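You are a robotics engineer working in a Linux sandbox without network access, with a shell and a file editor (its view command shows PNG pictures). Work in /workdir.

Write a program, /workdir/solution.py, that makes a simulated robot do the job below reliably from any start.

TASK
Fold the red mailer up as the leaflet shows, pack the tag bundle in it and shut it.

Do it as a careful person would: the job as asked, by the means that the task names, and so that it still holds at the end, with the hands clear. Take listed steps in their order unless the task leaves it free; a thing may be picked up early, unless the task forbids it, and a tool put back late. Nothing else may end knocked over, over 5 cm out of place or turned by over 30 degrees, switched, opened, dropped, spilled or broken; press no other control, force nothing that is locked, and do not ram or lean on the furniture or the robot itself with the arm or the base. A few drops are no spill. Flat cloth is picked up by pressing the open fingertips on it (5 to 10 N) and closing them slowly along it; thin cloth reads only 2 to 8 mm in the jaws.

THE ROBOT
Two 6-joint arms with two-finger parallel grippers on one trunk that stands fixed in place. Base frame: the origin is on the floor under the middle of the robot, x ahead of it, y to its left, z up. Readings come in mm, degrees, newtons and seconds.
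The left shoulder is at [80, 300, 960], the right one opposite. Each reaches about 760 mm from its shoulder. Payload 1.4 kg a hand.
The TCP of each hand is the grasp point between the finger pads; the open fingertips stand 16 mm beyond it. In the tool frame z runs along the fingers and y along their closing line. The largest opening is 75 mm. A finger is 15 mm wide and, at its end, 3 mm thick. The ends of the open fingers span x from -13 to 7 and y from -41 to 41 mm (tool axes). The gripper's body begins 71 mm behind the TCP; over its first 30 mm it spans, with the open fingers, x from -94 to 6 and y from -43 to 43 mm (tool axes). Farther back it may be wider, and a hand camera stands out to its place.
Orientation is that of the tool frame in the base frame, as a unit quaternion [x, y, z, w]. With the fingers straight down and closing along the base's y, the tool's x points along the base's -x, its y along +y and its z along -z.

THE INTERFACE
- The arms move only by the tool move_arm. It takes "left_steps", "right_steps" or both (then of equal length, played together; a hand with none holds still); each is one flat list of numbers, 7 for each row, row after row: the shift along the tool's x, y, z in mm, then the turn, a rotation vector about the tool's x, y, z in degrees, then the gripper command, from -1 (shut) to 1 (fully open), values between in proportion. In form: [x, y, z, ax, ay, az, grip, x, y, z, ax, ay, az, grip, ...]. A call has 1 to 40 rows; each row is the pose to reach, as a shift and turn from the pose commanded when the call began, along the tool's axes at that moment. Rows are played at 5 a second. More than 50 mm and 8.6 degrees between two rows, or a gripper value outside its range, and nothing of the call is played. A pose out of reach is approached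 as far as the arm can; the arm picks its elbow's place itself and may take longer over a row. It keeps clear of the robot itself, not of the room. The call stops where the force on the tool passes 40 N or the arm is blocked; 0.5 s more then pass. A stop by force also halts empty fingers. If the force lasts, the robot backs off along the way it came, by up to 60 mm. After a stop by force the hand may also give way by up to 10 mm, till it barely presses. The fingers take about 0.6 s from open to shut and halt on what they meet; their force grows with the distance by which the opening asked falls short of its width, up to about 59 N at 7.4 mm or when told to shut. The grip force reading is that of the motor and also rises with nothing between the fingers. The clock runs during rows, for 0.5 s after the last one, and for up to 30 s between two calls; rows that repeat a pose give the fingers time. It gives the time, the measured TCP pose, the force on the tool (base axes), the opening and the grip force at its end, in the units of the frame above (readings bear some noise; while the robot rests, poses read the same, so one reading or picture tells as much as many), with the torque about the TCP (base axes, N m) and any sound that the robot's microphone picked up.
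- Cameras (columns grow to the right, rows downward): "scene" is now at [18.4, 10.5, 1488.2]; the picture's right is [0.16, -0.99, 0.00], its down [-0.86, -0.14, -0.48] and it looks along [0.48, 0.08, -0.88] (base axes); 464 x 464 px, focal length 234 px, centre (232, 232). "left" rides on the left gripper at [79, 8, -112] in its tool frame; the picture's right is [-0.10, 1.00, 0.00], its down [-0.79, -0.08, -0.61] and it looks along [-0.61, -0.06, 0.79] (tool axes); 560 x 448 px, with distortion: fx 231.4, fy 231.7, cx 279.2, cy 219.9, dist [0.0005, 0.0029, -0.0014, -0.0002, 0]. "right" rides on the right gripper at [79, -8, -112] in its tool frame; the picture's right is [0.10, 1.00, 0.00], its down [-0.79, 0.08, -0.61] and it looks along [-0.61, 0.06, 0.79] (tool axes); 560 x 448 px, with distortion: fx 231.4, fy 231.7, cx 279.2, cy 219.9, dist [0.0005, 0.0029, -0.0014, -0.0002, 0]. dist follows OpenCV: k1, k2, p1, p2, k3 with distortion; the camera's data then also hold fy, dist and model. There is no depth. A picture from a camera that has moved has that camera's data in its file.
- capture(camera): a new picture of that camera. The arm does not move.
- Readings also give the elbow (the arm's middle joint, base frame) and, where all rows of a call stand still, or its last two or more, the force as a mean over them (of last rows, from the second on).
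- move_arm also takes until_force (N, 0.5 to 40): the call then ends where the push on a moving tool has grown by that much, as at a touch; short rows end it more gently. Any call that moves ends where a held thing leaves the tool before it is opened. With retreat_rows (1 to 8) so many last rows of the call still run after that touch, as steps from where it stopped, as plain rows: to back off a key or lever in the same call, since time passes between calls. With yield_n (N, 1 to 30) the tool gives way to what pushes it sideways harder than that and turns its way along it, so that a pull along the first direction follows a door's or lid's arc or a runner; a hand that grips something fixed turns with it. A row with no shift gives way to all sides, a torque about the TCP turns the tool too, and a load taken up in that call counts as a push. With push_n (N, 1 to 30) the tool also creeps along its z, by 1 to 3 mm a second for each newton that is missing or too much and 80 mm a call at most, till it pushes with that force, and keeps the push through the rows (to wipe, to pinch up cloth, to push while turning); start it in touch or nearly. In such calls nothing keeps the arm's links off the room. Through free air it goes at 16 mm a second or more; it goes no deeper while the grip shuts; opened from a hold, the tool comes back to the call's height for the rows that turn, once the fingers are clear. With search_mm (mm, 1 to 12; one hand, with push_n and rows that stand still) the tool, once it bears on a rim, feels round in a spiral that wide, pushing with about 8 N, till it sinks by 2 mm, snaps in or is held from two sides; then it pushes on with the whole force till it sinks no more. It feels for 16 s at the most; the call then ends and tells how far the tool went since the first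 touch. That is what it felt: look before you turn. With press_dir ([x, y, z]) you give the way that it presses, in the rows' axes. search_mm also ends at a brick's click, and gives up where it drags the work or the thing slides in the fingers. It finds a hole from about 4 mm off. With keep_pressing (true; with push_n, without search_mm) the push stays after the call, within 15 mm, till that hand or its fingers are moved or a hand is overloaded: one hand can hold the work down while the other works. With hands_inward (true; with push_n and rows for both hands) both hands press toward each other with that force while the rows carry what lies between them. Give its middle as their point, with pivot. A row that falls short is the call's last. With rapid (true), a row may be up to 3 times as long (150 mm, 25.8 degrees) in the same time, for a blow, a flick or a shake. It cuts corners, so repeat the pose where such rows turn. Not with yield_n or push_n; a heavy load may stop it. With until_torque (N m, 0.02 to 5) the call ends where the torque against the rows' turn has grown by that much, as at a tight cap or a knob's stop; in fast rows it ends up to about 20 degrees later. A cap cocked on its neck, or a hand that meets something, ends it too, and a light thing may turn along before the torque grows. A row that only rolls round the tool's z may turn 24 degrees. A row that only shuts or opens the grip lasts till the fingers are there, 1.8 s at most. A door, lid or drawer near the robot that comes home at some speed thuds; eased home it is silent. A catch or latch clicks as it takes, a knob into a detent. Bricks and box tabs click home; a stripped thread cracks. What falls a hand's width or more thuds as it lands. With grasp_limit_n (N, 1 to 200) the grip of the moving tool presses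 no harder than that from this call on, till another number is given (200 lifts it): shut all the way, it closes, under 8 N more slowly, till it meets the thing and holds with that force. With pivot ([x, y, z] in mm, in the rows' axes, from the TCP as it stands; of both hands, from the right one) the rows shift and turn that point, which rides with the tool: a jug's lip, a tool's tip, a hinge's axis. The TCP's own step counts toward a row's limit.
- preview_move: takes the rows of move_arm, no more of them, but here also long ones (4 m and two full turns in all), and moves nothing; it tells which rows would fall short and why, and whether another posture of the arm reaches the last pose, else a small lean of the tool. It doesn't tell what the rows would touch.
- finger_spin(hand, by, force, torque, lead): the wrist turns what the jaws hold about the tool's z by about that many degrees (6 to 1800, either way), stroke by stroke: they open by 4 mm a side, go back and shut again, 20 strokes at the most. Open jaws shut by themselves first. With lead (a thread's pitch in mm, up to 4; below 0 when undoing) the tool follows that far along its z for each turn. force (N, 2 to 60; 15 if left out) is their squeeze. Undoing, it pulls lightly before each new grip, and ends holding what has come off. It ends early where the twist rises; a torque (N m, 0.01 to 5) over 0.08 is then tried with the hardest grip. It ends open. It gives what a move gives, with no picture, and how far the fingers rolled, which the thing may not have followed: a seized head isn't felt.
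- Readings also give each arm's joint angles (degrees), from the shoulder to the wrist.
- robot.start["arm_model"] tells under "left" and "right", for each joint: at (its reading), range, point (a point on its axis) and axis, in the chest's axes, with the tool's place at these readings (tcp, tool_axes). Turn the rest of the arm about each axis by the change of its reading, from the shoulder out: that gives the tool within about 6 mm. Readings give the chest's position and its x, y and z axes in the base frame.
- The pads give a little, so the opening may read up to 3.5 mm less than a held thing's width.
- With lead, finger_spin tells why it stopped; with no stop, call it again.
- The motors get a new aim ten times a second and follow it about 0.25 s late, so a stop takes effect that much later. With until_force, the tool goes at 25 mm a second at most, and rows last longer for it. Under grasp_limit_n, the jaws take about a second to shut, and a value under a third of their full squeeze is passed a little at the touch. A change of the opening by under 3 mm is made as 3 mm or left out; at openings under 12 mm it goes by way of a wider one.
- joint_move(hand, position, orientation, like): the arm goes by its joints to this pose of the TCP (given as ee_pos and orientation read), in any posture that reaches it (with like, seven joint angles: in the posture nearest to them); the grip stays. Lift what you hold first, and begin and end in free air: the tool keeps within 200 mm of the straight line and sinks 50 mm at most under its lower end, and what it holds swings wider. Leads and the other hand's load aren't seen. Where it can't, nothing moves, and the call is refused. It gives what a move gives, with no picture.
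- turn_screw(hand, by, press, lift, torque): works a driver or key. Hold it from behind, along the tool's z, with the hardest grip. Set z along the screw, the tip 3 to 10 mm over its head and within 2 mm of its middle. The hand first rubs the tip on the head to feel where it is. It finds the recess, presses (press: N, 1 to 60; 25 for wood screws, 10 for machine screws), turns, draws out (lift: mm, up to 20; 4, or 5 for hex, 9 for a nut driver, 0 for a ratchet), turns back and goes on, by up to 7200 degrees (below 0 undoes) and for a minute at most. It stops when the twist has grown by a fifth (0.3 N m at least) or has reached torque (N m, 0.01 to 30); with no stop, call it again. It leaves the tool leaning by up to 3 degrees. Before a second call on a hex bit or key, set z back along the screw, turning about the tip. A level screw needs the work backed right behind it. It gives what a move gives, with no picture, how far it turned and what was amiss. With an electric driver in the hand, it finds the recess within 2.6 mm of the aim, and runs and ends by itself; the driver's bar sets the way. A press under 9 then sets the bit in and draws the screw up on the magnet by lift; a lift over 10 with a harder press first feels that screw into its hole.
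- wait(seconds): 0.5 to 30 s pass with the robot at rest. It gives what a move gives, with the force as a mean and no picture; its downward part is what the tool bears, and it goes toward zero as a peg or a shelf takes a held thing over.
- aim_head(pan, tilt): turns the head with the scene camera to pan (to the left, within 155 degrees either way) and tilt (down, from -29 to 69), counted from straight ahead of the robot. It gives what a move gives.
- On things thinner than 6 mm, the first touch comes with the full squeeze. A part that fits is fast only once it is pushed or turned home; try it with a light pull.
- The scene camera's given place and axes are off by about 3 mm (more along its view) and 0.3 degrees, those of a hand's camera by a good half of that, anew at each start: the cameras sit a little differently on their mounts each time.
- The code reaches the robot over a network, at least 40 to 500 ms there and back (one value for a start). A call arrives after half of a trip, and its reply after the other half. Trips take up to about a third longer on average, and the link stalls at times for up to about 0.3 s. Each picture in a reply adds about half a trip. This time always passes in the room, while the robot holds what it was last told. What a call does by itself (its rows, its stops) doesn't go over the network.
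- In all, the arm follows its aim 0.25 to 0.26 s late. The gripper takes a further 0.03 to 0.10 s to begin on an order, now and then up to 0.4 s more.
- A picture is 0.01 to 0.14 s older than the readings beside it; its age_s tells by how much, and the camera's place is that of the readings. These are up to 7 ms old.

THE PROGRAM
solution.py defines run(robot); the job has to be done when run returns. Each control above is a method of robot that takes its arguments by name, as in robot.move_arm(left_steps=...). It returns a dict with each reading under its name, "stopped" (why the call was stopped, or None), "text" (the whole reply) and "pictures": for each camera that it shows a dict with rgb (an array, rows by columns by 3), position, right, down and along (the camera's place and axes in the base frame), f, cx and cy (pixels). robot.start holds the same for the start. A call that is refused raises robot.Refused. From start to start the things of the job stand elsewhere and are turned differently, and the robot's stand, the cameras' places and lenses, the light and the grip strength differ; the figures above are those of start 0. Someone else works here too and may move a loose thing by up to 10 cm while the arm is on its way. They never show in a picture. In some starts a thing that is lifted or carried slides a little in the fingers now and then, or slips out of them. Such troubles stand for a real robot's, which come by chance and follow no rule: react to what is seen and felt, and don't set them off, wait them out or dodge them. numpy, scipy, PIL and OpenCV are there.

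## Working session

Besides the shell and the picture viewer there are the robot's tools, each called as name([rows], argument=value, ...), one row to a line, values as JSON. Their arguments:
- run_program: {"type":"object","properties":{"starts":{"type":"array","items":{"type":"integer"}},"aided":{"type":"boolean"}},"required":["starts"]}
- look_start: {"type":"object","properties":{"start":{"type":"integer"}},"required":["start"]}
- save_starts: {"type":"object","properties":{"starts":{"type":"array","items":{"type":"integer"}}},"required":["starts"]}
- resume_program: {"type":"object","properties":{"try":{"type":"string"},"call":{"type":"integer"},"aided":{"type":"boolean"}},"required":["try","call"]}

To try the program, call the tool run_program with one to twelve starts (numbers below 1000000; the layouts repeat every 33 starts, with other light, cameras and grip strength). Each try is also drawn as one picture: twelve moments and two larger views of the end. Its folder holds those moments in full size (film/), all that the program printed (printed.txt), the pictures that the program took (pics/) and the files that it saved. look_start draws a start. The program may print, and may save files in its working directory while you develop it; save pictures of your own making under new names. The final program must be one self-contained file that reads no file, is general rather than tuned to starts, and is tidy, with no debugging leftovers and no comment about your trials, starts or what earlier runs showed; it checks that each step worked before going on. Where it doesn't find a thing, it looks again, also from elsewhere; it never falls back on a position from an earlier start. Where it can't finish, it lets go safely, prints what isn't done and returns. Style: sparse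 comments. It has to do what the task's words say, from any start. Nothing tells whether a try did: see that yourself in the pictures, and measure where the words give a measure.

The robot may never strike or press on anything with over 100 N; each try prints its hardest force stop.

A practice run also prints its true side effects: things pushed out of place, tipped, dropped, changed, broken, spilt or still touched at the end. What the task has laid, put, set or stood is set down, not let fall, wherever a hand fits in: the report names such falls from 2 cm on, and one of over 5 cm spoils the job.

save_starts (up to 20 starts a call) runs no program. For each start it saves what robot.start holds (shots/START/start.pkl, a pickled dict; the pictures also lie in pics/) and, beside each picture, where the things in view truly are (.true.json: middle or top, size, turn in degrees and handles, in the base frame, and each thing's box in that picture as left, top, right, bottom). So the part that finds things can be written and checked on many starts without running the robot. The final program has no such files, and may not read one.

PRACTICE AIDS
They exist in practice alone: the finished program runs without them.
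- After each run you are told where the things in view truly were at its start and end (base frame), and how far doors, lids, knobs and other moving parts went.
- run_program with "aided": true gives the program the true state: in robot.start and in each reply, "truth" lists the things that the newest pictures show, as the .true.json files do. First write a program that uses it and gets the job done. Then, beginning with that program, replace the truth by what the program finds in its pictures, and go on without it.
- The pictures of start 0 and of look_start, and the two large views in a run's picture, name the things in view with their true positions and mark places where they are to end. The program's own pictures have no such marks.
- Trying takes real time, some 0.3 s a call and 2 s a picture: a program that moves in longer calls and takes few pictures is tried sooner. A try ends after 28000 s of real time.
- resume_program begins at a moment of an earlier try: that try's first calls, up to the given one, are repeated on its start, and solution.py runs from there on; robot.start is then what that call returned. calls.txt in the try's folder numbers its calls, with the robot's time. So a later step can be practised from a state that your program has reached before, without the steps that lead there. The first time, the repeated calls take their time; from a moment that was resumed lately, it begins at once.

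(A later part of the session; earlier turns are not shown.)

```bash
cd /workdir && cat dev/a_kin.py dev/b_model.py
```

```text
import cv2
import numpy as np
from scipy.ndimage import map_coordinates
from scipy.optimize import least_squares
from scipy.spatial import ConvexHull
from scipy.spatial.transform import Rotation

HANDS = ('left', 'right')
SIGN = {'left': 1.0, 'right': -1.0}
OTHER = {'left': 'right', 'right': 'left'}
TABLE = 740.0
UP = np.array([0.0, 0.0, 1.0])

# ---------------------------------------------------------------- arms

LIMITS = np.array([[-148, 173], [-88, 118], [2, 175], [-88, 88], [2, 178], [-118, 118]], float)
ZERO = np.array([0, 0, 13.77, -13.77, 90, 0])
UPPER, FORE, LINK = 264.0, 252.25, 74.0
WRIST = np.array([-44.0, 0.0, -166.3])
STIFF = np.array([340, 430, 300, 18, 18, 16.0])  # N m / rad
FLEX = 0.2  # share of a joint's give that its motor doesn't read
# joint offsets, shoulder shift and tilt, camera shift and turn
CAL_MEAN = np.array([0, 0.25, 0.1, 0, 0, 0, 0, 0, -1.5, 0.1, -0.85, 0, 0, 0, 0, 0, 0])
CAL_SD = np.array([0.5, 0.5, 0.5, 2.5, 2.5, 2.5, 12, 8, 3, 0.3, 0.4, 1.5, 1.5, 2, 0.2, 0.2, 0.2])


def vec(*a):
    return np.array(a, float)


def unit(v):
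    v = np.asarray(v, float)
    return v / np.linalg.norm(v)


def cross(a, b):
    return np.array([a[1] * b[2] - a[2] * b[1], a[2] * b[0] - a[0] * b[2], a[0] * b[1] - a[1] * b[0]])


def spin(degrees):
    return cv2.Rodrigues(np.radians(np.asarray(degrees, float)))[0]


def rotvec(R):
    return Rotation.from_matrix(R).as_rotvec(degrees=True)


def frame(z, x):
    z = unit(z)
    x = unit(np.asarray(x, float) - z * np.dot(x, z))
    return np.column_stack([x, cross(z, x), z])


def wrap(degrees):
    return (degrees + 180) % 360 - 180


def shoulder(hand):
    return vec(60, 300 * SIGN[hand], 960)


def ik(hand, p, R):
    """Joint angles of a TCP pose, and by how many degrees they stay inside their ranges."""
    s = SIGN[hand]
    w = p + R @ WRIST - shoulder(hand)
    a = np.arctan2(w[1], w[0])
    out, side = vec(np.cos(a), np.sin(a), 0), vec(-np.sin(a), np.cos(a), 0)
    z = R[:, 2]
    pitch = np.arctan2(z @ out, z[2]) % (2 * np.pi)
    r, h = np.hypot(w[0], w[1]) - 20 - LINK * np.sin(pitch), w[2] - LINK * np.cos(pitch)
    d = np.hypot(r, h)
    elbow = np.arccos(np.clip((d * d - UPPER ** 2 - FORE ** 2) / (2 * UPPER * FORE), -1, 1))
    lift = np.arctan2(r, h) - np.arctan2(FORE * np.sin(elbow), UPPER + FORE * np.cos(elbow))
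    x0 = out * np.cos(pitch) - UP * np.sin(pitch)
    roll = np.arctan2(cross(x0, R[:, 0]) @ z, x0 @ R[:, 0])
    yaw = np.arcsin(np.clip(z @ side, -1, 1))
    q = np.degrees([-s * a, lift, elbow, pitch - lift - elbow, s * yaw, -s * roll]) + ZERO
    return q, min((q - LIMITS[:, 0]).min(), (LIMITS[:, 1] - q).min(), (UPPER + FORE - d) / 2)


def fk(hand, q):
    """TCP pose at the joint angles q, with each joint's axis and a point on it."""
    s = SIGN[hand]
    q = np.radians(q - ZERO)
    a = -s * q[0]
    out, side = vec(np.cos(a), np.sin(a), 0), vec(-np.sin(a), np.cos(a), 0)
    way = [out * np.sin(t) + UP * np.cos(t) for t in np.cumsum(q[1:4])]
    points = np.cumsum([shoulder(hand), 20 * out, UPPER * way[0], FORE * way[1], LINK * way[2], 0 * UP], axis=0)
    x0 = cross(side, way[2])
    z = way[2] * np.cos(q[4]) + side * np.sin(s * q[4])
    x = x0 * np.cos(q[5]) - s * cross(z, x0) * np.sin(q[5])
    R = np.column_stack([x, cross(z, x), z])
    return points[5] - R @ WRIST, R, np.array([-s * UP, side, side, side, -s * x0, -s * z]), points


def levers(axes, points, at):
    """Joint torques (N m) for each newton at a point."""
    return np.cross(axes, at - points) / 1000


def sag(hand, q):
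    p, R, axes, points = fk(hand, q)
    torque = np.zeros(6)
    for centre, mass, n in (((points[1] + points[2]) / 2, 1.4, 2), ((points[2] + points[3]) / 2, 1.0, 3),
                            ((points[3] + points[4]) / 2, 0.45, 4), (points[4] + 20 * R[:, 2], 0.4, 5),
                            (p + R @ vec(-35, 0, -95), 0.6, 6)):
        torque[:n] -= 9.81 * mass * levers(axes[:n], points[:n], centre)[:, 2]
    return FLEX * np.degrees(torque / STIFF)


def true_pose(hand, cal, q):
    """Where the tool truly is, q being the read angles with their unread give added."""
    p, R = fk(hand, q + cal[:6])[:2]
    B = spin([cal[9], cal[10], 0])
    return shoulder(hand) + cal[6:9] + B @ (p - shoulder(hand)), B @ R


# ---------------------------------------------------------------- the mailer
# Its frame: origin on the table under the middle of the bottom, u along the box, v toward the lid, z up.

CARD = 1.6
SIDE, TOP, INNER, END = 80.8, 127.8, 132.55, 178.0
WALL, RIM, LID, TUCK, TIP = 46.0, 92.7, 93.1, 182.7, 223.9
EAR, WING = 78.4, 72.4


def both_sides(half):
    return half + [(-u, v) for u, v in half[::-1] if u]


def build_panels():
    """name: (parent, point on the crease, its direction, outline when flat)."""
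    notch = [(0, -82), (5.5, -83.4), (9.3, -87), (10.8, -RIM)]
    ear = [(EAR, 47.8), (116, 47.8), (120.1, 52), (120.1, 75.3), (95.2, 90.2), (EAR, 91.2)]
    wing = [(WING, 95), (81.4, 96.7), (92.4, 104.8), (102.8, 118.1), (111.2, 132.9), (111.2, 164.2), (WING, 177.8)]
    tuck = [(68.3, TUCK), (68.3, 203.4), (66, 213), (57.6, 221.2), (48.5, TIP)]
    panels = {
        'bottom': (None, None, None, both_sides([(SIDE, -WALL), (SIDE, WALL)])),
        'front': ('bottom', (0, -WALL), (-1, 0), both_sides(notch + [(EAR, -RIM), (EAR, -WALL)])),
        'back': ('bottom', (0, WALL), (1, 0), both_sides([(EAR, WALL), (EAR, LID)])),
        'lid': ('back', (0, LID), (1, 0), both_sides([(WING, LID), (WING, TUCK)])),
        'tuck': ('lid', (0, TUCK), (1, 0), both_sides(tuck)),
    }
    for s in (-1, 1):
        for name, parent, u, outline in (
                ('outer', 'bottom', SIDE, [(SIDE, -46.4), (TOP, -46.4), (TOP, 46.4), (SIDE, 46.4)]),
                ('top', ('outer', s), TOP, [(TOP, -43.8), (INNER, -43.5), (INNER, 43.5), (TOP, 43.8)]),
                ('inner', ('top', s), INNER, [(INNER, -43.5), (END, -40.7), (END, 40.7), (INNER, 43.5)]),
                ('front ear', 'front', EAR, [(u, -v) for u, v in ear[::-1]]),
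                ('back ear', 'back', EAR, ear),
                ('wing', 'lid', WING, wing)):
            panels[name, s] = (parent, (s * u, 0), (0, -s), [(s * u, v) for u, v in outline[::s]])
    return panels


PANELS = build_panels()
CREASES = [name for name in PANELS if name != 'bottom']


class Mailer:
    """Where the mailer stands and how far each crease is folded."""

    def __init__(self, place, angles=None):
        self.place = np.array(place, float)  # x, y, turn of u
        self.angles = {**dict.fromkeys(CREASES, 0.0), **(angles or {})}
        self.R = spin([0, 0, self.place[2]])
        self.origin = vec(self.place[0], self.place[1], TABLE)
        self.poses = {'bottom': (self.R, self.origin)}

    def but(self, angles):
        return Mailer(self.place, {**self.angles, **angles})

    def pose(self, name):
        if name not in self.poses:
            parent, at, axis, _ = PANELS[name]
            R, t = self.pose(parent)
            Q, at = spin(vec(*axis, 0) * self.angles[name]), vec(*at, CARD / 2)
            self.poses[name] = R @ Q, t + R @ (at - Q @ at)
        return self.poses[name]

    def at(self, u, v, z=0.0, on='bottom'):
        R, t = self.pose(on)
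        return t + R @ vec(u, v, z)

    def way(self, u, v, z=0.0, on='bottom'):
        return self.pose(on)[0] @ vec(u, v, z)

    def local(self, p, on='bottom'):
        R, t = self.pose(on)
        return (p - t) @ R

    def corners(self, name):
        R, t = self.pose(name)
        return OUTLINES[name] @ R.T + t


OUTLINES = {name: np.array([(u, v, CARD / 2) for u, v in panel[3]]) for name, panel in PANELS.items()}
```

```bash
cd /workdir && cat dev/c_view.py dev/d_arm.py
```

```text
# ---------------------------------------------------------------- pictures

class View:
    """A picture with the place of its camera."""

    def __init__(self, picture, position=None, axes=None):
        self.picture = picture
        self.rgb = picture['rgb'].astype(np.float32)
        u, _, vt = np.linalg.svd(np.column_stack([picture[k] for k in ('right', 'down', 'along')]))
        self.position = np.array(picture['position'], float) if position is None else position
        self.axes = u @ vt if axes is None else axes
        self.focal = vec(picture['f'], picture.get('fy', picture['f']))
        self.centre = vec(picture['cx'], picture['cy'])
        self.dist = picture.get('dist', np.zeros(5))

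    def project(self, points, nudge=None):
        position, axes = self.nudged(nudge)
        c = (points - position) @ axes
        z = np.where(c[..., 2] > 15, c[..., 2], np.nan)
        x, y = c[..., 0] / z, c[..., 1] / z
        k1, k2, p1, p2, k3 = self.dist
        r2 = np.minimum(x * x + y * y, 4)
        k = 1 + r2 * (k1 + r2 * (k2 + r2 * k3))
        xy = np.stack([x * k + 2 * p1 * x * y + p2 * (r2 + 2 * x * x), y * k + p1 * (r2 + 2 * y * y) + 2 * p2 * x * y], -1)
        return xy * self.focal + self.centre

    def nudged(self, nudge):
        if nudge is None:
            return self.position, self.axes
        return self.position + nudge[:3], spin(nudge[3:]) @ self.axes

    def inside(self, px, margin=4):
        h, w = self.rgb.shape[:2]
        return (px[..., 0] > margin) & (px[..., 0] < w - margin) & (px[..., 1] > margin) & (px[..., 1] < h - margin)


def sample(image, px):
    return map_coordinates(image, [px[..., 1], px[..., 0]], order=1, mode='nearest')


def edge_points(step=3.5):
    """Points along each panel's outline: panel, point, outward normal, and whether another panel joins there."""
    rows = []
    for k, (name, outline) in enumerate(OUTLINES.items()):
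        for a, b in zip(outline, np.roll(outline, -1, axis=0)):
            length = np.linalg.norm(b - a)
            n = cross(b - a, UP) / length
            count = int(length / step)
            for t in (np.arange(count) + 0.5) / max(count, 1):
                p = a + (b - a) * t
                if abs(p[0]) > END - 1 and abs(p[1]) < 12:
                    continue
                near = [max(cv2.pointPolygonTest(o[:, :2].astype(np.float32), tuple((p + n * d)[:2]), False)
                            for other, o in OUTLINES.items() if other != name) >= 0 for d in (0.5, 5)]
                rows.append([k, *p, *n, near[0], near[1]])
    rows = np.array(rows)
    return rows[:, 0].astype(int), rows[:, 1:4], rows[:, 4:7], rows[:, 7] > 0, rows[:, 8] > 0


EDGE_PANEL, EDGE_POINT, EDGE_NORMAL, EDGE_JOINED, EDGE_NEAR = edge_points()


def peak(score):
    """Place of each row's highest score, between samples."""
    i, k = np.arange(len(score)), score.argmax(1).clip(1, score.shape[1] - 2)
    a, b, c = score[i, k - 1], score[i, k], score[i, k + 1]
    return k + np.clip(0.5 * (a - c) / np.minimum(a - 2 * b + c, -1e-3), -1, 1), np.where(np.minimum(a, c) > 0, b, 0)


def outline_edges(view, mailer, nudge, reach):
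    """Where the flat blank's outline shows in a picture: points, pixels found and normals there."""
    free = ~EDGE_JOINED & ~EDGE_NEAR
    P, N = EDGE_POINT[free] @ mailer.R.T + mailer.origin, EDGE_NORMAL[free] @ mailer.R.T
    P[:, 2] += np.where(((view.nudged(nudge)[0] - P) * N).sum(1) > 0, -CARD / 2, CARD / 2)
    px = view.project(P, nudge)
    along = view.project(P + np.cross(UP, N), nudge) - px
    n = np.column_stack([along[:, 1], -along[:, 0]]) / np.linalg.norm(along, axis=1)[:, None]
    n *= np.sign((n * (view.project(P + N, nudge) - px)).sum(1))[:, None]
    ok = view.inside(px) & np.isfinite(n[:, 0])
    P, px, n = P[ok], px[ok], n[ok]
    s = np.arange(-reach - 4, reach + 4.1, 0.5)
    line = px[:, None] + s[:, None] * n[:, None]
    r, g = sample(view.rgb[..., 0], line), sample(cv2.GaussianBlur(view.rgb[..., 1], (0, 0), 0.5), line)
    red = r > 1.8 * g + 4
    k, strength = peak((g[:, 10:-6] - g[:, 6:-10]) * red[:, :-16] * ~red[:, 16:])
    good = strength > 12
    return P[good], (px + (0.5 * k - reach)[:, None] * n)[good], n[good]


def camera_from_blank(view, mailer, reaches=(24, 16, 9, 4, 2)):
    """The camera's true place as the flat blank shows it, or None."""
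    nudge = np.zeros(6)
    for reach in reaches:
        P, found, n = outline_edges(view, mailer, nudge, reach)
        if len(P) < 60:
            return None
        fit = least_squares(lambda x: np.r_[((view.project(P, x) - found) * n).sum(1), x[:3] / 30, x[3:] / 10],
                            nudge, loss='cauchy', f_scale=max(reach / 5, 0.5))
        nudge = fit.x
    spread = np.sqrt(np.diag(np.linalg.inv(fit.jac.T @ fit.jac)))
    if np.median(np.abs(fit.fun)) > 0.3 or spread[:3].max() > 4:
        return None
    return view.nudged(nudge)


# ---------------------------------------------------------------- moving

POINT = vec(0, 0, 16)  # the ends of the shut fingers, in the tool frame
SHUT, OPEN = 0.0, 75.0


class Aim:
    """A wanted place p of a point of the tool, with its orientation, opening and the force it is to push with."""

    def __init__(self, p, R, width=SHUT, push=(0, 0, 0), tip=POINT):
        self.p, self.R, self.width = np.array(p, float), R, width
        self.push, self.tip = np.array(push, float), np.array(tip, float)

    def but(self, **changes):
        return Aim(**{**vars(self), **changes})

    def shifted(self, by, **changes):
        return self.but(p=self.p + by, **changes)

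    def about(self, tip):
        return self.but(p=self.p + self.R @ (tip - self.tip), tip=tip)

    def tcp(self):
        return self.p - self.R @ self.tip

    def toward(self, b, t):
        def mix(x, y):
            return x + (y - x) * t
        return Aim(mix(self.p, b.p), self.R @ spin(rotvec(self.R.T @ b.R) * t), mix(self.width, b.width),
                   mix(self.push, b.push), mix(self.tip, b.tip))


class Arm:
    def __init__(self, hand, reading):
        self.hand, self.cal = hand, CAL_MEAN.copy()
        self.read(reading)
        self.sent = self.q.copy()
        self.aim = self.actual()

    def read(self, reading):
        R = Rotation.from_quat(reading[self.hand + '_orientation']).as_matrix()
        self.q = ik(self.hand, np.array(reading[self.hand + '_ee_pos'], float), R)[0]
        self.width = reading[self.hand + '_gripper_width']
        self.force = np.array(reading[self.hand + '_contact_force'], float)

    def bent(self):
        return self.q + sag(self.hand, self.q) + FLEX * (self.q - self.sent)

    def actual(self, tip=POINT):
        return Aim(*true_pose(self.hand, self.cal, self.bent()), self.width, tip=0 * UP).about(tip)

    def joints(self, aim):
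        """The angles to command for an aim, and their margin."""
        B, base = spin([self.cal[9], self.cal[10], 0]), shoulder(self.hand)
        q, margin = ik(self.hand, base + B.T @ (aim.tcp() - base - self.cal[6:9]), B.T @ aim.R)
        p, R, axes, points = fk(self.hand, q)
        give = (1 + FLEX) * np.degrees(levers(axes, points, p + R @ aim.tip) @ aim.push / STIFF)
        return q - self.cal[:6] - sag(self.hand, q) + give, margin

    def aim_at(self, q, width):
        return Aim(*true_pose(self.hand, self.cal, q + sag(self.hand, q)), width, tip=0 * UP).about(POINT)

    def pushing(self, tip=POINT):
        """The force that the tool pushes with, told from the joints' give."""
        p, R, axes, points = fk(self.hand, self.q)
        weight = 1 / vec(1.3, 1.5, 1.5, 0.1, 0.1, 0.1)
        A = levers(axes, points, p + R @ tip) * weight[:, None]
        return np.linalg.lstsq(A, np.radians(self.sent - self.q) * STIFF * weight, rcond=None)[0]


class Motion:
    def __init__(self, robot):
        self.robot = robot
        self.arms = {h: Arm(h, robot.start) for h in HANDS}
        self.heard = ''

    def line(self, hand, aims, speed=120, start=None):
        """Rows along straight lines through the aims."""
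        arm = self.arms[hand]
        rows, a = [], start or arm.aim
        for b in aims:
            a = a.about(b.tip)
            (p0, R0), (p1, R1) = (fk(hand, arm.joints(x)[0])[:2] for x in (a, b))
            far = max(np.linalg.norm(p1 - p0), np.linalg.norm(b.p - a.p))
            n = int(max(far / (speed / 5), np.linalg.norm(rotvec(R0.T @ R1)) / min(7, speed / 10),
                        abs(b.width - a.width) / 25) + 0.99) or 1
            rows += [a.toward(b, (i + 1) / n) for i in range(n)]
            a = b
        return rows

    def swing(self, hand, aim, start=None, pace=1.0):
        """Rows on which the joints turn evenly."""
        arm = self.arms[hand]
        start = start or arm.aim
        q0, q1 = arm.joints(start)[0], arm.joints(aim)[0]
        poses = [fk(hand, q0 + (q1 - q0) * t)[:2] for t in np.linspace(0, 1, 9)]
        steps = [max(np.linalg.norm(b[0] - a[0]) / 42, np.linalg.norm(rotvec(a[1].T @ b[1])) / 7.5)
                 for a, b in zip(poses, poses[1:])]
        n = int(max(8 * max(steps) / pace, abs(aim.width - start.width) / 25)) + 1
        return [arm.aim_at(q0 + (q1 - q0) * t, start.width + (aim.width - start.width) * t)
                for t in np.arange(1, n) / n] + [aim]

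    def play(self, rows, **options):
        """Plays the rows of one hand or both; False where the robot stopped or fell short."""
        for first in range(0, max(map(len, rows.values())), 40):
            last = min(first + 40, max(map(len, rows.values())))
            steps, ends = {}, {}
            for hand, aims in rows.items():
                arm = self.arms[hand]
                p0, R0 = fk(hand, arm.sent)[:2]
                steps[hand + '_steps'] = numbers = []
                for i in range(first, last):
                    aim = aims[min(i, len(aims) - 1)]
                    q = arm.joints(aim)[0]
                    p, R = fk(hand, q)[:2]
                    numbers += map(float, [*(R0.T @ (p - p0)), *rotvec(R0.T @ R), np.clip(aim.width / 37.5 - 1, -1, 1)])
                    ends[hand] = q, aim
            reply = self.robot.move_arm(**steps, **options)
            failed = self.take(reply, ends)
            if failed:
                return False
        return True

    def take(self, reply, ends):
        self.heard += reply['text']
        failed = bool(reply['stopped']) or 'out of reach' in reply['text']
        for hand, arm in self.arms.items():
            arm.read(reply)
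            if hand in ends:
                arm.sent, arm.aim = ends[hand]
                if reply['stopped'] or hand + ' hand out of reach' in reply['text']:
                    arm.sent = arm.q.copy()
                    arm.aim = arm.actual().but(width=arm.aim.width)
        return failed

    def go(self, hand, *aims, speed=120, **options):
        return self.play({hand: self.line(hand, aims, speed)}, **options)

    def look(self, camera):
        picture = self.robot.capture(camera=camera)['pictures'][camera]
        view = View(picture)
        if camera in HANDS:
            arm = self.arms[camera]
            p, R = fk(camera, arm.q)[:2]
            view.mount = arm.bent(), R.T @ (view.position - p), R.T @ view.axes
            view.position, view.axes = camera_pose(camera, arm.cal, view.mount)
        return view


def camera_pose(hand, cal, mount):
    q, offset, axes = mount
    p, R = true_pose(hand, cal, q)
    return p + R @ (offset + cal[11:14]), R @ spin(cal[14:17]) @ axes


def calibrate(hand, sights):
    """The arm's errors from views of the flat blank: (mount, camera position, camera axes) each."""
    def misfit(cal):
        rows = [(cal - CAL_MEAN) / CAL_SD]
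        for mount, position, axes in sights:
            p, R = camera_pose(hand, cal, mount)
            rows += [(p - position) / 0.5, rotvec(R @ axes.T) / 0.1]
        return np.concatenate(rows)
    return least_squares(misfit, CAL_MEAN, loss='soft_l1', f_scale=3).x
```

```bash
cd /workdir && cat dev/e_room.py dev/f_hands.py
```

```text
# ---------------------------------------------------------------- room for the hands

def block(*corners):
    hull = ConvexHull(np.array(corners, float))
    return np.unique(hull.equations.round(5), axis=0), hull.points


def slab(*levels):
    """A convex piece from its cuts across the tool: (z, x from, x to, y from, y to) each."""
    return block(*[(x, y, z) for z, x0, x1, y0, y1 in levels for x in (x0, x1) for y in (y0, y1)])


FINGER = [slab((16, -5, 7, 0, 2.8), (-13, -33, 7, 0, 9)), slab((-13, -33, 7, 0, 9), (-52, -72, 7, 0, 25), (-68, -80, 7, 0, 25))]
PALM = [slab((-64, -94, 7, -43, 43), (-101, -94, 7, -43, 43)), slab((-101, -78, -10, -34, 34), (-170, -78, -10, -34, 34)),
        slab((-100, -10, 100, -20, 20), (-138, -10, 100, -20, 20))]
# balls round the links: link, place, radius
BALLS = np.array([(0, 0, 0, -150, 43), (0, 12, 0, -80, 36), (0, 16, 0, -17, 36), (1, -5, 0, -60, 49), (1, -67, 0, 0, 36),
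                  (1, 0, 0, -6, 36), (2, -44, 0, -150, 33), (2, -55, 22, -72, 41), (2, -55, -22, -72, 41),
                  (2, -20, 0, -35, 30), (2, 88, 0, -120, 14)], float)


def skin(pieces, step=14):
    """Points along the edges of convex pieces."""
    points = [a + (b - a) * t for _, corners in pieces for i, a in enumerate(corners) for j, b in enumerate(corners[:i])
              if i ^ j in (1, 2) or i - j == 4 for t in np.linspace(0, 1, int(np.linalg.norm(b - a) / step) + 2)]
    return np.unique(np.round(points, 2), axis=0)


FINGER_SKIN, PALM_SKIN = skin(FINGER), skin(PALM, 20)


def hand_points(aim):
    finger = FINGER_SKIN + (0, aim.width / 2, 0)
    return np.vstack([finger, finger * (1, -1, 1), PALM_SKIN]) @ aim.R.T + aim.tcp()


def hand_gap(aim, points):
    """How far each point is from the hand."""
    local = (points - aim.tcp()) @ aim.R
    beside = np.column_stack([local[:, 0], np.abs(local[:, 1]) - aim.width / 2, local[:, 2]])
    return np.min([(p @ planes[:, :3].T + planes[:, 3]).max(1)
                   for p, pieces in ((beside, FINGER), (local, PALM)) for planes, _ in pieces], axis=0)


def arm_balls(hand, q):
    p, R, axes, points = fk(hand, q)
    links = [(frame(points[k] - points[k - 1], cross(axes[1], points[k] - points[k - 1])), points[k]) for k in (3, 4)]
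    links.append((R, p))
    return np.array([links[int(b[0])][0] @ b[1:4] + links[int(b[0])][1] for b in BALLS])


def arms_gap(left, right):
    """The room between the two arms' links, from their balls."""
    gap = np.linalg.norm(left[:, None] - right, axis=2) - BALLS[:, 4:] - BALLS[:, 4]
    gap[7:, 7:] = np.inf
    return gap.min()


def body_gap(points, radius=0):
    """How far points stay from the slab that carries the arms."""
    ahead, above = points[:, 0] - 170, np.abs(points[:, 2] - 830) - 40
    return (np.hypot(np.maximum(ahead, 0), np.maximum(above, 0)) + np.minimum(np.maximum(ahead, above), 0) - radius).min()


# ---------------------------------------------------------------- hands at the table

PARK = vec(-45, 0, 100, 70, 90, 0)
SPOTS = [vec(u, v, CARD) for u, v in ((-104, 0), (104, 0), (0, 138), (0, 0), (0, -66), (-155, 0), (155, 0), (0, 203))]


def cos(degrees):
    return np.cos(np.radians(degrees))


def sin(degrees):
    return np.sin(np.radians(degrees))


def panel_grid(outline, step=11):
    low, high = outline.min(0), outline.max(0)
    inner = [(u, v, CARD / 2) for u in np.arange(low[0] + 2, high[0], step) for v in np.arange(low[1] + 2, high[1], step)
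             if cv2.pointPolygonTest(outline[:, :2].astype(np.float32), (u, v), False) > 0]
    rim = [a + (b - a) * t for a, b in zip(outline, np.roll(outline, -1, axis=0))
           for t in np.linspace(0, 1, int(np.linalg.norm(b - a) / step) + 1, endpoint=False)]
    return np.array(inner + rim)


GRIDS = {name: panel_grid(outline) for name, outline in OUTLINES.items()}


def card_points(box, skip=()):
    return np.vstack([grid @ box.pose(name)[0].T + box.pose(name)[1] for name, grid in GRIDS.items() if name not in skip])


def pointing(azimuth, tilt):
    return vec(cos(azimuth) * sin(tilt), sin(azimuth) * sin(tilt), -cos(tilt))


def lowest_tip(R):
    """The point of the shut fingers that meets the table first."""
    return vec(1 - np.clip(30 * R[2, 0], -6, 6), -np.clip(15 * R[2, 1], -2.7, 2.7), 16)


class Trouble(Exception):
    pass


class Hands(Motion):
    def __init__(self, robot):
        super().__init__(robot)
        self.box = self.bundle = self.front_edge = None

    def shape(self, hand, aim):
        q, margin = self.arms[hand].joints(aim)
        return aim, hand_points(aim), arm_balls(hand, q), margin

    def room(self, hand, aims, other=None, card=None, floor=None, alone=True):
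        """The least room, in mm, that a hand has at these aims; a joint's margin counts 1 mm a degree."""
        beside, its_points, its_balls, _ = self.shape(OTHER[hand], other or self.arms[OTHER[hand]].aim)
        gaps = []
        for aim, points, balls, margin in (self.shape(hand, aim) for aim in aims):
            gaps.append([margin, arms_gap(balls, its_balls), hand_gap(aim, its_points).min(), hand_gap(beside, points).min(),
                         body_gap(points), body_gap(balls[:7], BALLS[:7, 4]),
                         points[-len(PALM_SKIN):, 2].min() - TABLE if floor is None else points[:, 2].min() - TABLE - floor,
                         99 if card is None else hand_gap(aim, card).min(),
                         np.maximum(self.front_edge + 365 - points[:, 0], points[:, 2] - TABLE - 320).min()])
        self.gaps = np.min(gaps, axis=0)
        return self.gaps.min() if alone else self.gaps[1:4].min()

    def things(self):
        points = card_points(self.box)
        return points if self.bundle is None else np.vstack([points, self.bundle.points()])

    def travel(self, hand, goal):
        """Takes a free hand to a goal on a way that keeps clear of everything."""
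        arm, things = self.arms[hand], self.things()
        start = arm.aim.but(push=0 * UP)
        middle = (arm.joints(start)[0] + arm.joints(goal)[0]) / 2
        park = arm.aim_at(PARK, goal.width)
        ways = [[]] + [[arm.aim_at(middle - (0, up, 0, 0, 0, 0), goal.width)] for up in (8, 16, 26)]
        for up in (50, 110):
            a, b = start.shifted(UP * up), goal.shifted(UP * up)
            ways += [[a], [b], [a, b]]
        a, b = (x.shifted(-50 * x.R[:, 2] + 20 * UP) for x in (start, goal))
        ways += [[a], [b], [a, b], [park], [a, park, b]]
        needed = min(self.room(hand, [start, goal], card=things, floor=0) - 3, 15)
        best = -np.inf, None
        for way in ways:
            stops = [start] + way + [goal]
            rows = sum((self.swing(hand, b, a) for a, b in zip(stops, stops[1:])), [])
            best = max(best, (self.room(hand, rows, card=things, floor=0), rows), key=lambda x: x[0])
            if best[0] >= needed:
                break
        if best[0] < min(needed, 2):
            raise Trouble(f'no free way for the {hand} hand')
        return self.play({hand: best[1]})

    def park(self, hand):
        self.travel(hand, self.arms[hand].aim_at(PARK, SHUT))

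    def hold(self, hand, work, boxes, spots, force=20):
        """Pins the bottom down, clear of the other hand's work and of the card in all these states."""
        card = np.vstack([card_points(box, ['bottom']) for box in boxes])
        card = card[card[:, 2] > TABLE + 4]
        work = work[::max(len(work) // 7, 1)] + work[-1:]
        out = np.degrees(np.arctan2(*(self.box.origin - shoulder(hand))[1::-1]))

        def options():
            for tilt in (30, 20, 42):
                for azimuth in (0, 25, 50, -25, 75):
                    for roll in (0, 45, -45, 90, -90):
                        R = frame(pointing(out - SIGN[hand] * azimuth, tilt), -pointing(out, 90)) @ spin([0, 0, roll])
                        yield from (Aim(self.box.at(u, v, CARD), R, tip=lowest_tip(R)) for u, v in spots)

        def room(aim):
            own = self.room(hand, [aim], work[-1], card if len(card) else None)
            return own if own < 4 else min(own, self.room(OTHER[hand], work, aim, alone=False))

        aim = choose(options(), room)
        self.press(hand, aim, force)

    def press(self, hand, aim, force):
        self.travel(hand, aim.shifted(-aim.R[:, 2] * 60))
        self.go(hand, aim.shifted(-aim.R[:, 2] * 4), speed=100)
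        self.go(hand, aim.shifted(UP * 2), aim.but(push=-UP * 4), aim.but(push=-UP * force), speed=50)

    def let_go(self, hand, back=70):
        aim = self.arms[hand].aim.but(push=0 * UP)
        self.go(hand, aim, aim.shifted(UP * 4), aim.shifted(-aim.R[:, 2] * back), speed=90)

    def leaning(self, hand, p, tilt):
        """The shut fingers on a point, the hand leaning toward its shoulder."""
        out = np.degrees(np.arctan2(*(p - shoulder(hand))[1::-1]))
        R = frame(pointing(out - 15 * SIGN[hand] * (tilt > 0), tilt), -pointing(out, 90))
        return Aim(p, R, tip=lowest_tip(R))

    def shove_plan(self, path):
        """Fingertips of both hands on the flat blank along a path of its places, or None."""
        best = 0, None
        for spots in ((a, b) for a in SPOTS for b in SPOTS if np.linalg.norm(a - b) > 145):
            points = [[Mailer(place).at(*spot) for spot in spots] for place in (path[0], path[len(path) // 2], path[-1])]
            if min(a[1] - b[1] for a, b in points) < 20:
                continue
            far = [max(np.linalg.norm((p[k] - shoulder(hand))[:2]) for p in points) for k, hand in enumerate(HANDS)]
            tilts = [np.clip((d - 440) / 3.6, 12, 44) for d in far]
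            if max(far) > 640:
                continue
            aims = [[self.leaning(hand, p[k], tilts[k]) for k, hand in enumerate(HANDS)] for p in points]
            best = max(best, (min(self.room('left', [a], b) if self.arms['right'].joints(b)[1] > 4 else -1 for a, b in aims),
                              (spots, tilts)), key=lambda x: x[0])
            if best[0] > 12:
                break
        if best[1]:
            return {hand: [self.leaning(hand, Mailer(place).at(*spot), tilt) for place in path]
                    for hand, spot, tilt in zip(HANDS, *best[1])}

    def shove(self, rows, force=16):
        for hand in HANDS:
            self.travel(hand, rows[hand][0].shifted(UP * 30))
        self.together({h: [r[0].shifted(UP * 3), r[0].but(push=-UP * 4), r[0].but(push=-UP * force)] for h, r in rows.items()}, 50)
        drags = {}
        for hand, aims in rows.items():
            ways = np.gradient([a.p for a in aims], axis=0)
            ways /= np.linalg.norm(ways, axis=1, keepdims=True) + 0.5
            drags[hand] = [a.but(push=force * (0.55 * way - UP)) for a, way in zip(aims, ways)]
            drags[hand] = [aims[0].toward(drags[hand][0], 0.5).but(push=(drags[hand][0].push - force * UP) / 2)] + drags[hand]
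            drags[hand] += [drags[hand][-1], aims[-1].but(push=(drags[hand][-1].push - force * UP) / 2), aims[-1].but(push=-force * UP)]
        self.play(drags)
        self.together({h: [r[-1], r[-1].shifted(UP * 30)] for h, r in rows.items()}, 60)

    def together(self, aims, speed):
        return self.play({hand: self.line(hand, way, speed) for hand, way in aims.items()})


def choose(options, room, enough=10, least=0):
    """The first option with enough room, else the one with the most."""
    best = -np.inf, None
    for option in options:
        best = max(best, (room(option), option), key=lambda x: x[0])
        if best[0] >= enough:
            break
    if best[0] < least:
        raise Trouble('no room for the hands')
    return best[1]
```

```bash
cd /workdir && cat dev/dbg.py dev/ops.py dev/x1.py mk.sh o sheet.py
```

```text
import builtins, pickle, time
np.set_printoptions(precision=1, suppress=True, linewidth=200)
_out = open('out.txt', 'w')
def print(*a):
    builtins.print(*a, file=_out, flush=True)
TN = {'front wall':'front','back wall':'back','lid':'lid','tuck flap':'tuck'}
for _s,_n in ((-1,'left'),(1,'right')):
    for _a,_b in (('outer wall','outer'),('wall top','top'),('inner wall','inner'),('front ear','front ear'),('back ear','back ear'),('lid wing','wing')): TN[f'{_n} {_a}']=(_b,_s)
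PIV={'front':(0,-46),'back':(0,46),'lid':(0,93.1),'tuck':(0,182.7)}
for _s in(-1,1): PIV.update({('outer',_s):(_s*80.8,0),('top',_s):(_s*127.8,0),('inner',_s):(_s*132.55,0),('front ear',_s):(_s*78.4,-70),('back ear',_s):(_s*78.4,70),('wing',_s):(_s*72.4,137.1)})
def short(n): return n if isinstance(n,str) else 'LR'[n[1]>0]+''.join(w[0] for w in n[0].split())
def fmt(ang): return ' '.join(f'{short(k)}={v:.0f}' for k,v in ang.items() if abs(v)>0.9)
class Spy:
    """wraps the robot: counts calls, keeps the truth"""
    def __init__(self, robot):
        self.robot=robot; self.start=robot.start; self.Refused=robot.Refused; self.n=0; self.ang={}; self.m=None; self.t=0; self.bundle=None; self.pics=[]; self.tilt=0; self.z=741
        self.note(robot.start)
    def note(self,r):
        self.t=r.get('time',self.t); tr=r.get('truth') or []; self.truth=tr; self.seen={}; piv={}
        for t in tr:
            nm=t['name'].replace('red mailer ','')
            if nm in TN: self.seen[TN[nm]]=t['now']; piv[TN[nm]]=t['pivot']
            if nm=='tag bundle': self.bundle=t
        self.ang.update(self.seen)
        for t in tr:
            if t['name']=='red mailer':
                x0=np.array([*t['centre'][:2],t['yaw']]); self.tilt=t['tilt']; self.z=t['centre'][2]
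                def f(x):
                    m=Mailer(x,self.ang); return np.concatenate([(x-x0)]+[(m.at(*PIV[k],0.8,on=k)-p)[:2] for k,p in piv.items() if PANELS[k][0]=='bottom' or PANELS[k][0] in piv])
                self.m=Mailer(least_squares(f,x0,loss='soft_l1').x,self.ang)
        if self.m is not None: self.m=self.m.but(self.ang)
    def __getattr__(self,name):
        def call(**kw):
            r=getattr(self.robot,name)(**kw); self.n+=1
            if name!='preview_move': self.note(r)
            extra=[l for l in r['text'].split('\n') if not l.startswith(('left_','right_','time','chest','head','left joints','right joints','taken','every row'))]
            if extra and name!='capture': print('   !',self.n,extra)
            if name=='capture':
                self.last=r['pictures'][kw['camera']]
            return r
        return call
def show(M,h,tag='',m=None,tip=None):
    arm=M.arms[h]; m=m or M.robot.m; a=arm.actual(arm.aim.tip if tip is None else tip)
    print(f"{M.robot.n} {tag} {h[0]} at{m.local(a.p)} err{(a.p-arm.aim.p)@m.R} push{arm.pushing(a.tip)@m.R} F{-arm.force@m.R} w{arm.width}")
def snap(M,cam,name=None,tag='',all=False):
    v=M.look(cam); S=M.robot
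    if name: pickle.dump((v.picture,dict(position=v.position,axes=v.axes,place=S.m.place,ang=dict(S.ang),seen=S.seen,cam=cam,arms={h:vars(M.arms[h].actual()) for h in HANDS})),open(f'{S.n:03d}{name}.pkl','wb'))
    print('    ',tag,S.m.place,f'tilt {S.tilt} z {S.z}' if S.tilt else '',fmt(S.ang if all else S.seen))
    return v
def save_state(M,**more):
    pickle.dump(dict(arms={h:(a.cal,a.sent,vars(a.aim)) for h,a in M.arms.items()},ang=M.robot.ang,place=M.robot.m.place,**more),open(f'state{M.robot.n}.pk','wb')); print('STATE',M.robot.n)
HP = np.array([[0,0,16],[7,45,-71],[7,-45,-71],[-94,45,-71],[-94,-45,-71],[105,25,-100],[105,-25,-100],[105,25,-140],[105,-25,-140],[-44,0,-200]], float)

def hop(M,h,aim,high=800):
    arm=M.arms[h]; q0,q1=arm.joints(arm.aim)[0],arm.joints(aim)[0]; lift=np.zeros(6)
    low=lambda q:(lambda p,R:(p+HP@R.T)[:,2].min())(*fk(h,q)[:2]); high=min(high,low(q0)-3,low(q1)-3)
    while min(low(a+(b-a)*t) for a,b in((q0,(q0+q1)/2+lift),((q0+q1)/2+lift,q1)) for t in np.linspace(0,1,9))<high and lift[1]>-30: lift[1]-=3
    if lift[1]<0:
        mid=arm.aim_at((q0+q1)/2+lift,aim.width); return M.play({h:M.swing(h,mid)+M.swing(h,aim,mid)})
    return M.play({h:M.swing(h,aim)})
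def dev_calibrate(M,m,n=6):
    rng=np.random.default_rng(1)
    U=np.array([(178,0),(-178,0),(178,40),(-178,40),(178,-40),(-178,-40),(100,-88),(-100,-88),(0,-92),(119,70),(-119,70),(108,150),(-108,150),(50,223),(-50,223)],float)
    P=np.array([m.at(*u) for u in U])
    M.play({h:M.swing(h,M.arms[h].aim_at(PARK,0)) for h in HANDS})
    for h in HANDS:
        arm=M.arms[h]; v=View(M.robot.start['pictures'][h]); p0=np.array(M.robot.start[h+'_ee_pos']); R0=Rotation.from_quat(M.robot.start[h+'_orientation']).as_matrix()
        cp=R0.T@(v.position-p0); C=R0.T@v.axes; Q=[]
        for it in range(60000):
            q=rng.uniform([-20,0,50,-30,35,-110],[80,90,160,85,145,110]); p,R,_,_=fk(h,q); H=p+HP@R.T
            if H[:,2].min()<795 or H[:,2].min()>880 or H[:,0].max()>560 or H[:,0].min()<150 or R[2,2]>-0.45: continue
            c=(P-p-R@cp)@R@C; uv=231*c[:,:2]/c[:,2:]+[279,220]
            vis=(c[:,2]>0)&(uv[:,0]>10)&(uv[:,0]<550)&(uv[:,1]>10)&(uv[:,1]<400)&~((abs(uv[:,0]-290)<130)&(uv[:,1]>260))&(c[:,2]<330)
            if vis.sum()>=11: Q.append(q)
            if len(Q)>=30: break
        Q=np.array(Q); pick=[Q[np.abs(Q[:,5]).argmin()]]
        while len(pick)<n: pick.append(Q[np.min([np.linalg.norm((Q-p)*[2,1,1,1,1,0.6],axis=1) for p in pick],0).argmax()])
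        sights=[]
        for q in sorted(pick,key=lambda q:q[5]):
            hop(M,h,arm.aim_at(q,0)); v=M.look(h); c=camera_from_blank(v,m)
            if c is None: print('no fit'); continue
            sights.append((v.mount,*c)); arm.cal=calibrate(h,sights); arm.aim=arm.aim_at(arm.sent,0)
            print('  sight',h,c[0]-v.position,rotvec(c[1]@v.axes.T))
        print(h,[round(float(x),2) for x in arm.cal]); hop(M,h,arm.aim_at(PARK,0))
def restore(M):
    import base64
    st=pickle.loads(base64.b64decode(STATE)); S=M.robot
    for h,(cal,sent,aim) in st['arms'].items():
        a=M.arms[h]; a.cal=cal; a.sent=sent; a.aim=Aim(**aim)
    S.ang=st['ang']; S.m=Mailer(st['place'],S.ang); return st
def cs(a): return np.cos(np.radians(a))
def sn(a): return np.sin(np.radians(a))
def gaps(M,L,R):
    ql,ml=M.arms['left'].joints(L); qr,mr=M.arms['right'].joints(R)
    return np.array([ml,mr,arms_gap(arm_balls('left',ql),arm_balls('right',qr)),min(hand_gap(L,hand_points(R)).min(),hand_gap(R,hand_points(L)).min()),*[min(body_gap(hand_points(a)),body_gap(arm_balls(h,q)[:7],BALLS[:7,4])) for h,a,q in (('left',L,ql),('right',R,qr))]])
class DevMixin:
    def see(self,tag='',cam='scene',name=None,all=True):
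        snap(self,cam,name,tag,all); self.box=self.robot.m; return self.box
    def peek(self,tag='',cam='scene',name=None):
        snap(self,cam,name,tag,True)
class Dev(DevMixin,Job if 'Job' in globals() else Hands): pass
def run(robot):
    S=Spy(robot); M=Dev(S)
    try:
        if 'STATE' in globals():
            st=restore(M); M.box=S.m; vars(M).update(st.get('more',{}))
        main(M,S)
    except Exception:
        import traceback; print(traceback.format_exc()); print(getattr(M,'gaps',None))
def keep(M): save_state(M,more={k:v for k,v in vars(M).items() if k in('front_edge','right_edge')})
def moment(name,angle):
    L={'front':157,'back':157,'lid':145,'tuck':137,'outer':93,'top':87,'inner':87,'front ear':43,'back ear':43,'wing':83}[name if isinstance(name,str) else name[0]]
    return 0.028*L*min(angle,0.41*angle+8)
def ears(M,h,s,names):
    for name,t in names:
        m=M.box; n=(name,s); R=frame(m.way(-s*sin(35),0,-cos(35)),m.way(-s,0))
        def ear(e,push=True):
            b=m.but({n:e}); w=b.way(0,0,1,n); return Aim(b.at(s*(EAR+28),t*(WALL+20),-4,n),R,0,push*moment(n,max(e,0))/28*w,vec(1,0,16))
        e0=m.angles[n]-25; A=ear(e0,False); M.travel(h,A.shifted(-R[:,2]*40)); M.go(h,A); M.play({h:[ear(e) for e in np.arange(e0+10,126,9)]})
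        M.play({h:[ear(e,False) for e in range(115,30,-15)]}); M.let_go(h,50); M.see(name)
def side_lift(M,h,s):
    m=M.box; R=frame(m.way(-s*sin(4),0,-cos(4)),m.way(0,-1)); k=np.sign(R[:,1]@m.way(s,0))
    def edge(a,N=0,out=0,down=0):
        r=47+out; return Aim(m.at(s*(131+r*cos(a)),-22,r*sin(a)+0.2),R,40,m.way(-s*N*cos(a),0,-N*sin(a)-down),vec(1,k*20,16))
    for it in range(3):
        A=edge(0,out=4); M.travel(h,A.shifted(UP*30)); M.go(h,A.shifted(UP*3),speed=80)
        M.go(h,edge(0,0,4,6),edge(0,0,4,6),edge(0,0,4,1),edge(0,2,0,1),edge(0,3.5,0,1),speed=20); show(M,h,'edge')
        M.play({h:[edge(a,3.3) for a in np.arange(4,77,6)]}); show(M,h,'up'); M.peek()
        M.go(h,edge(76),edge(66,out=20),edge(40,out=35)); m=M.see('rest')
        if m.at(s*END,0,0,('inner',s))[2]>TABLE+8: break
def roll_aim(m,s,th,ph,lam,w=0,gap=None,f=1,r=23,fw=12):
    b=m.but({('outer',s):th,('top',s):ph/2,('inner',s):ph/2}); p=b.at(s*(INNER+r),-6,0,('inner',s))
    R=frame(m.way(-s*sin(lam),sin(fw),-cos(lam)),m.way(0,-1)); k=np.sign(R[:,1]@m.way(s,0)); q=m.local(p)
    if gap is not None: w=(SIDE+0.8+gap-s*q[0])/cos(lam)
    hs=[m.local(b.at(s*SIDE,0,0.8)),m.local(b.at(s*(TOP+INNER)/2,0,0.8,('top',s)))]
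    J=np.array([[-(q-x)[2],s*(q-x)[0]] for x in hs]); F=np.linalg.solve(J,[moment('outer',th)*(gap is None),moment('top',ph/2)]) if gap is None else 0*UP[:2]
    F*=f*min(1,4.5/max(np.linalg.norm(F),1e-6))
    return Aim(p,R,w,m.way(s*F[0],0,F[1]),vec(5,-k*(w/2+np.interp(th+ph,(170,200),(2.8,0))),16))
def moment(name,angle):
    L={'front':157,'back':157,'lid':145,'tuck':137,'outer':93,'top':87,'inner':87,'front ear':43,'back ear':43,'wing':83}[name if isinstance(name,str) else name[0]]
    return 0.028*L*min(angle,0.41*angle+8)
def ears(M,h,s,names):
    for name,t in names:
        m=M.box; n=(name,s); R=frame(m.way(-s*sin(35),0,-cos(35)),m.way(-s,0))
        def ear(e,push=True):
            b=m.but({n:e}); w=b.way(0,0,1,n); return Aim(b.at(s*(EAR+28),t*(WALL+20),-4,n),R,0,push*moment(n,max(e,0))/28*w,vec(1,0,16))
        e0=m.angles[n]-25; A=ear(e0,False); M.travel(h,A.shifted(-R[:,2]*40)); M.go(h,A); M.play({h:[ear(e) for e in np.arange(e0+10,126,9)]})
        M.play({h:[ear(e,False) for e in range(115,30,-15)]}); M.let_go(h,50); M.see(name)
def side_lift(M,h,s):
    m=M.box; R=frame(m.way(-s*sin(4),0,-cos(4)),m.way(0,-1)); k=np.sign(R[:,1]@m.way(s,0))
    def edge(a,N=0,out=0,down=0):
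        r=47+out; return Aim(m.at(s*(131+r*cos(a)),-22,r*sin(a)+0.2),R,40,m.way(-s*N*cos(a),0,-N*sin(a)-down),vec(1,k*20,16))
    for it in range(3):
        A=edge(0,out=4); M.travel(h,A.shifted(UP*30)); M.go(h,A.shifted(UP*3),speed=80)
        M.go(h,edge(0,0,4,6),edge(0,0,4,6),edge(0,0,4,1),edge(0,2,0,1),edge(0,3.5,0,1),speed=20); show(M,h,'edge')
        M.play({h:[edge(a,3.3) for a in np.arange(4,77,6)]}); show(M,h,'up'); M.peek()
        M.go(h,edge(76),edge(66,out=20),edge(40,out=35)); m=M.see('rest')
        if m.at(s*END,0,0,('inner',s))[2]>TABLE+8: break
def roll_aim(m,s,th,ph,lam,w=0,gap=None,f=1,r=23,fw=12):
    b=m.but({('outer',s):th,('top',s):ph/2,('inner',s):ph/2}); p=b.at(s*(INNER+r),-6,0,('inner',s))
    R=frame(m.way(-s*sin(lam),sin(fw),-cos(lam)),m.way(0,-1)); k=np.sign(R[:,1]@m.way(s,0)); q=m.local(p)
    if gap is not None: w=(SIDE+0.8+gap-s*q[0])/cos(lam)
    hs=[m.local(b.at(s*SIDE,0,0.8)),m.local(b.at(s*(TOP+INNER)/2,0,0.8,('top',s)))]
    J=np.array([[-(q-x)[2],s*(q-x)[0]] for x in hs]); F=np.linalg.solve(J,[moment('outer',th)*(gap is None),moment('top',ph/2)]) if gap is None else 0*UP[:2]
    F*=f*min(1,4.5/max(np.linalg.norm(F),1e-6))
    return Aim(p,R,w,m.way(s*F[0],0,F[1]),vec(5,-k*(w/2+np.interp(th+ph,(170,200),(2.8,0))),16))
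def main(M,S):
    m=M.see(); h='left'; s=-1
    A=lambda *a,**k: roll_aim(m,s,*a,**k)
    a0=A(0,25,50,f=0); M.travel(h,a0.shifted(m.way(s*45,0,25))); M.go(h,a0.shifted(m.way(s*30,0,0)),a0,A(10,42,50,f=0.5),A(35,50,45),A(50,54,35),A(65,58,22),A(80,63,10),A(90,66,0),speed=50)
    M.go(h,A(90,66,0,50),A(90,66,0,50),A(91,90,0,50),A(91,105,0,50),A(91,120,0,50),speed=50); show(M,h,120); M.peek('','left','c')
    M.go(h,A(91,135,0,45),A(90,145,0,40),speed=40); show(M,h,145); M.peek('','left','d')
    M.go(h,A(90,155,0,gap=1),speed=40); show(M,h,155); M.peek('','left','d')
    E=Aim(m.at(s*77.6,-6,17),A(90,150,0).R,0); M.go(h,E.but(width=14),E,E,E,E,grasp_limit_n=20); show(M,h,180); M.peek('','left','e'); keep(M)
    for du,dz in ((0,-6),(4,0),(-4,0)):
        M.go(h,E.but(push=m.way(s*du,0,dz))); show(M,h,(du,dz)); M.peek()
    M.go(h,E,E.but(width=30),E.but(width=30)); M.let_go(h); M.peek('','left','f'); keep(M)
#!/bin/bash
# mk.sh X.py [state.pk]
cd /workdir; cat dev/[a-m]_*.py > lib.py; cat lib.py dev/dbg.py > solution.py
if [ -n "$2" ]; then echo "STATE='$(base64 -w0 $2)'" >> solution.py; fi
cat "$1" >> solution.py; python3 -m py_compile solution.py
#!/bin/bash
cd /workdir; d=$(ls -dt runs/* | head -1); echo $d; cat $d/out.txt
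import sys,glob,pickle,cv2,numpy as np,os
# usage: sheet.py run names... [-c cols] [-s scale] [-r x0,y0,x1,y1]
a=sys.argv[1:]; opt={'-c':3,'-s':1.0,'-r':None,'-o':'v/a.png'}
for k in list(opt):
    if k in a:
        i=a.index(k); opt[k]=a[i+1]; del a[i:i+2]
run=sorted(glob.glob(f'runs/{a[0]}*'))[-1] if a[0]!='last' else sorted(glob.glob('runs/*'))[-1]
ims=[]
for n in a[1:]:
    fs=sorted(glob.glob(f'{run}/{n}.pkl'),key=os.path.getmtime) or sorted(glob.glob(f'{run}/{n}.png')) or sorted(glob.glob(f'{run}/pics/{n}.png'))
    fs.sort()
    for f in fs:
        im=pickle.load(open(f,'rb'))[0]['rgb'][:,:,::-1].copy() if f.endswith('pkl') else cv2.imread(f)
        if im.shape[:2]==(448,560):
            im=cv2.rotate(im,cv2.ROTATE_180)
            if opt['-r']:
                x0,y0,x1,y1=map(int,opt['-r'].split(',')); im=im[y0:y1,x0:x1]
        elif im.shape[:2]==(464,464): im=cv2.resize(im[110:334,92:372],(560,448),interpolation=cv2.INTER_CUBIC)
        if ims: im=cv2.resize(im,ims[0].shape[1::-1],interpolation=cv2.INTER_CUBIC)
        else: im=cv2.resize(im,None,fx=float(opt['-s']),fy=float(opt['-s']),interpolation=cv2.INTER_CUBIC)
        im=cv2.convertScaleAbs(im,alpha=1.45)
        cv2.putText(im,os.path.basename(f)[:-4],(4,16),0,0.55,(0,255,255),2)
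        ims.append(im)
c=min(int(opt['-c']),len(ims))
while len(ims)%c: ims.append(ims[0]*0)
cv2.imwrite(opt['-o'],np.vstack([np.hstack(ims[i:i+c]) for i in range(0,len(ims),c)]))
```

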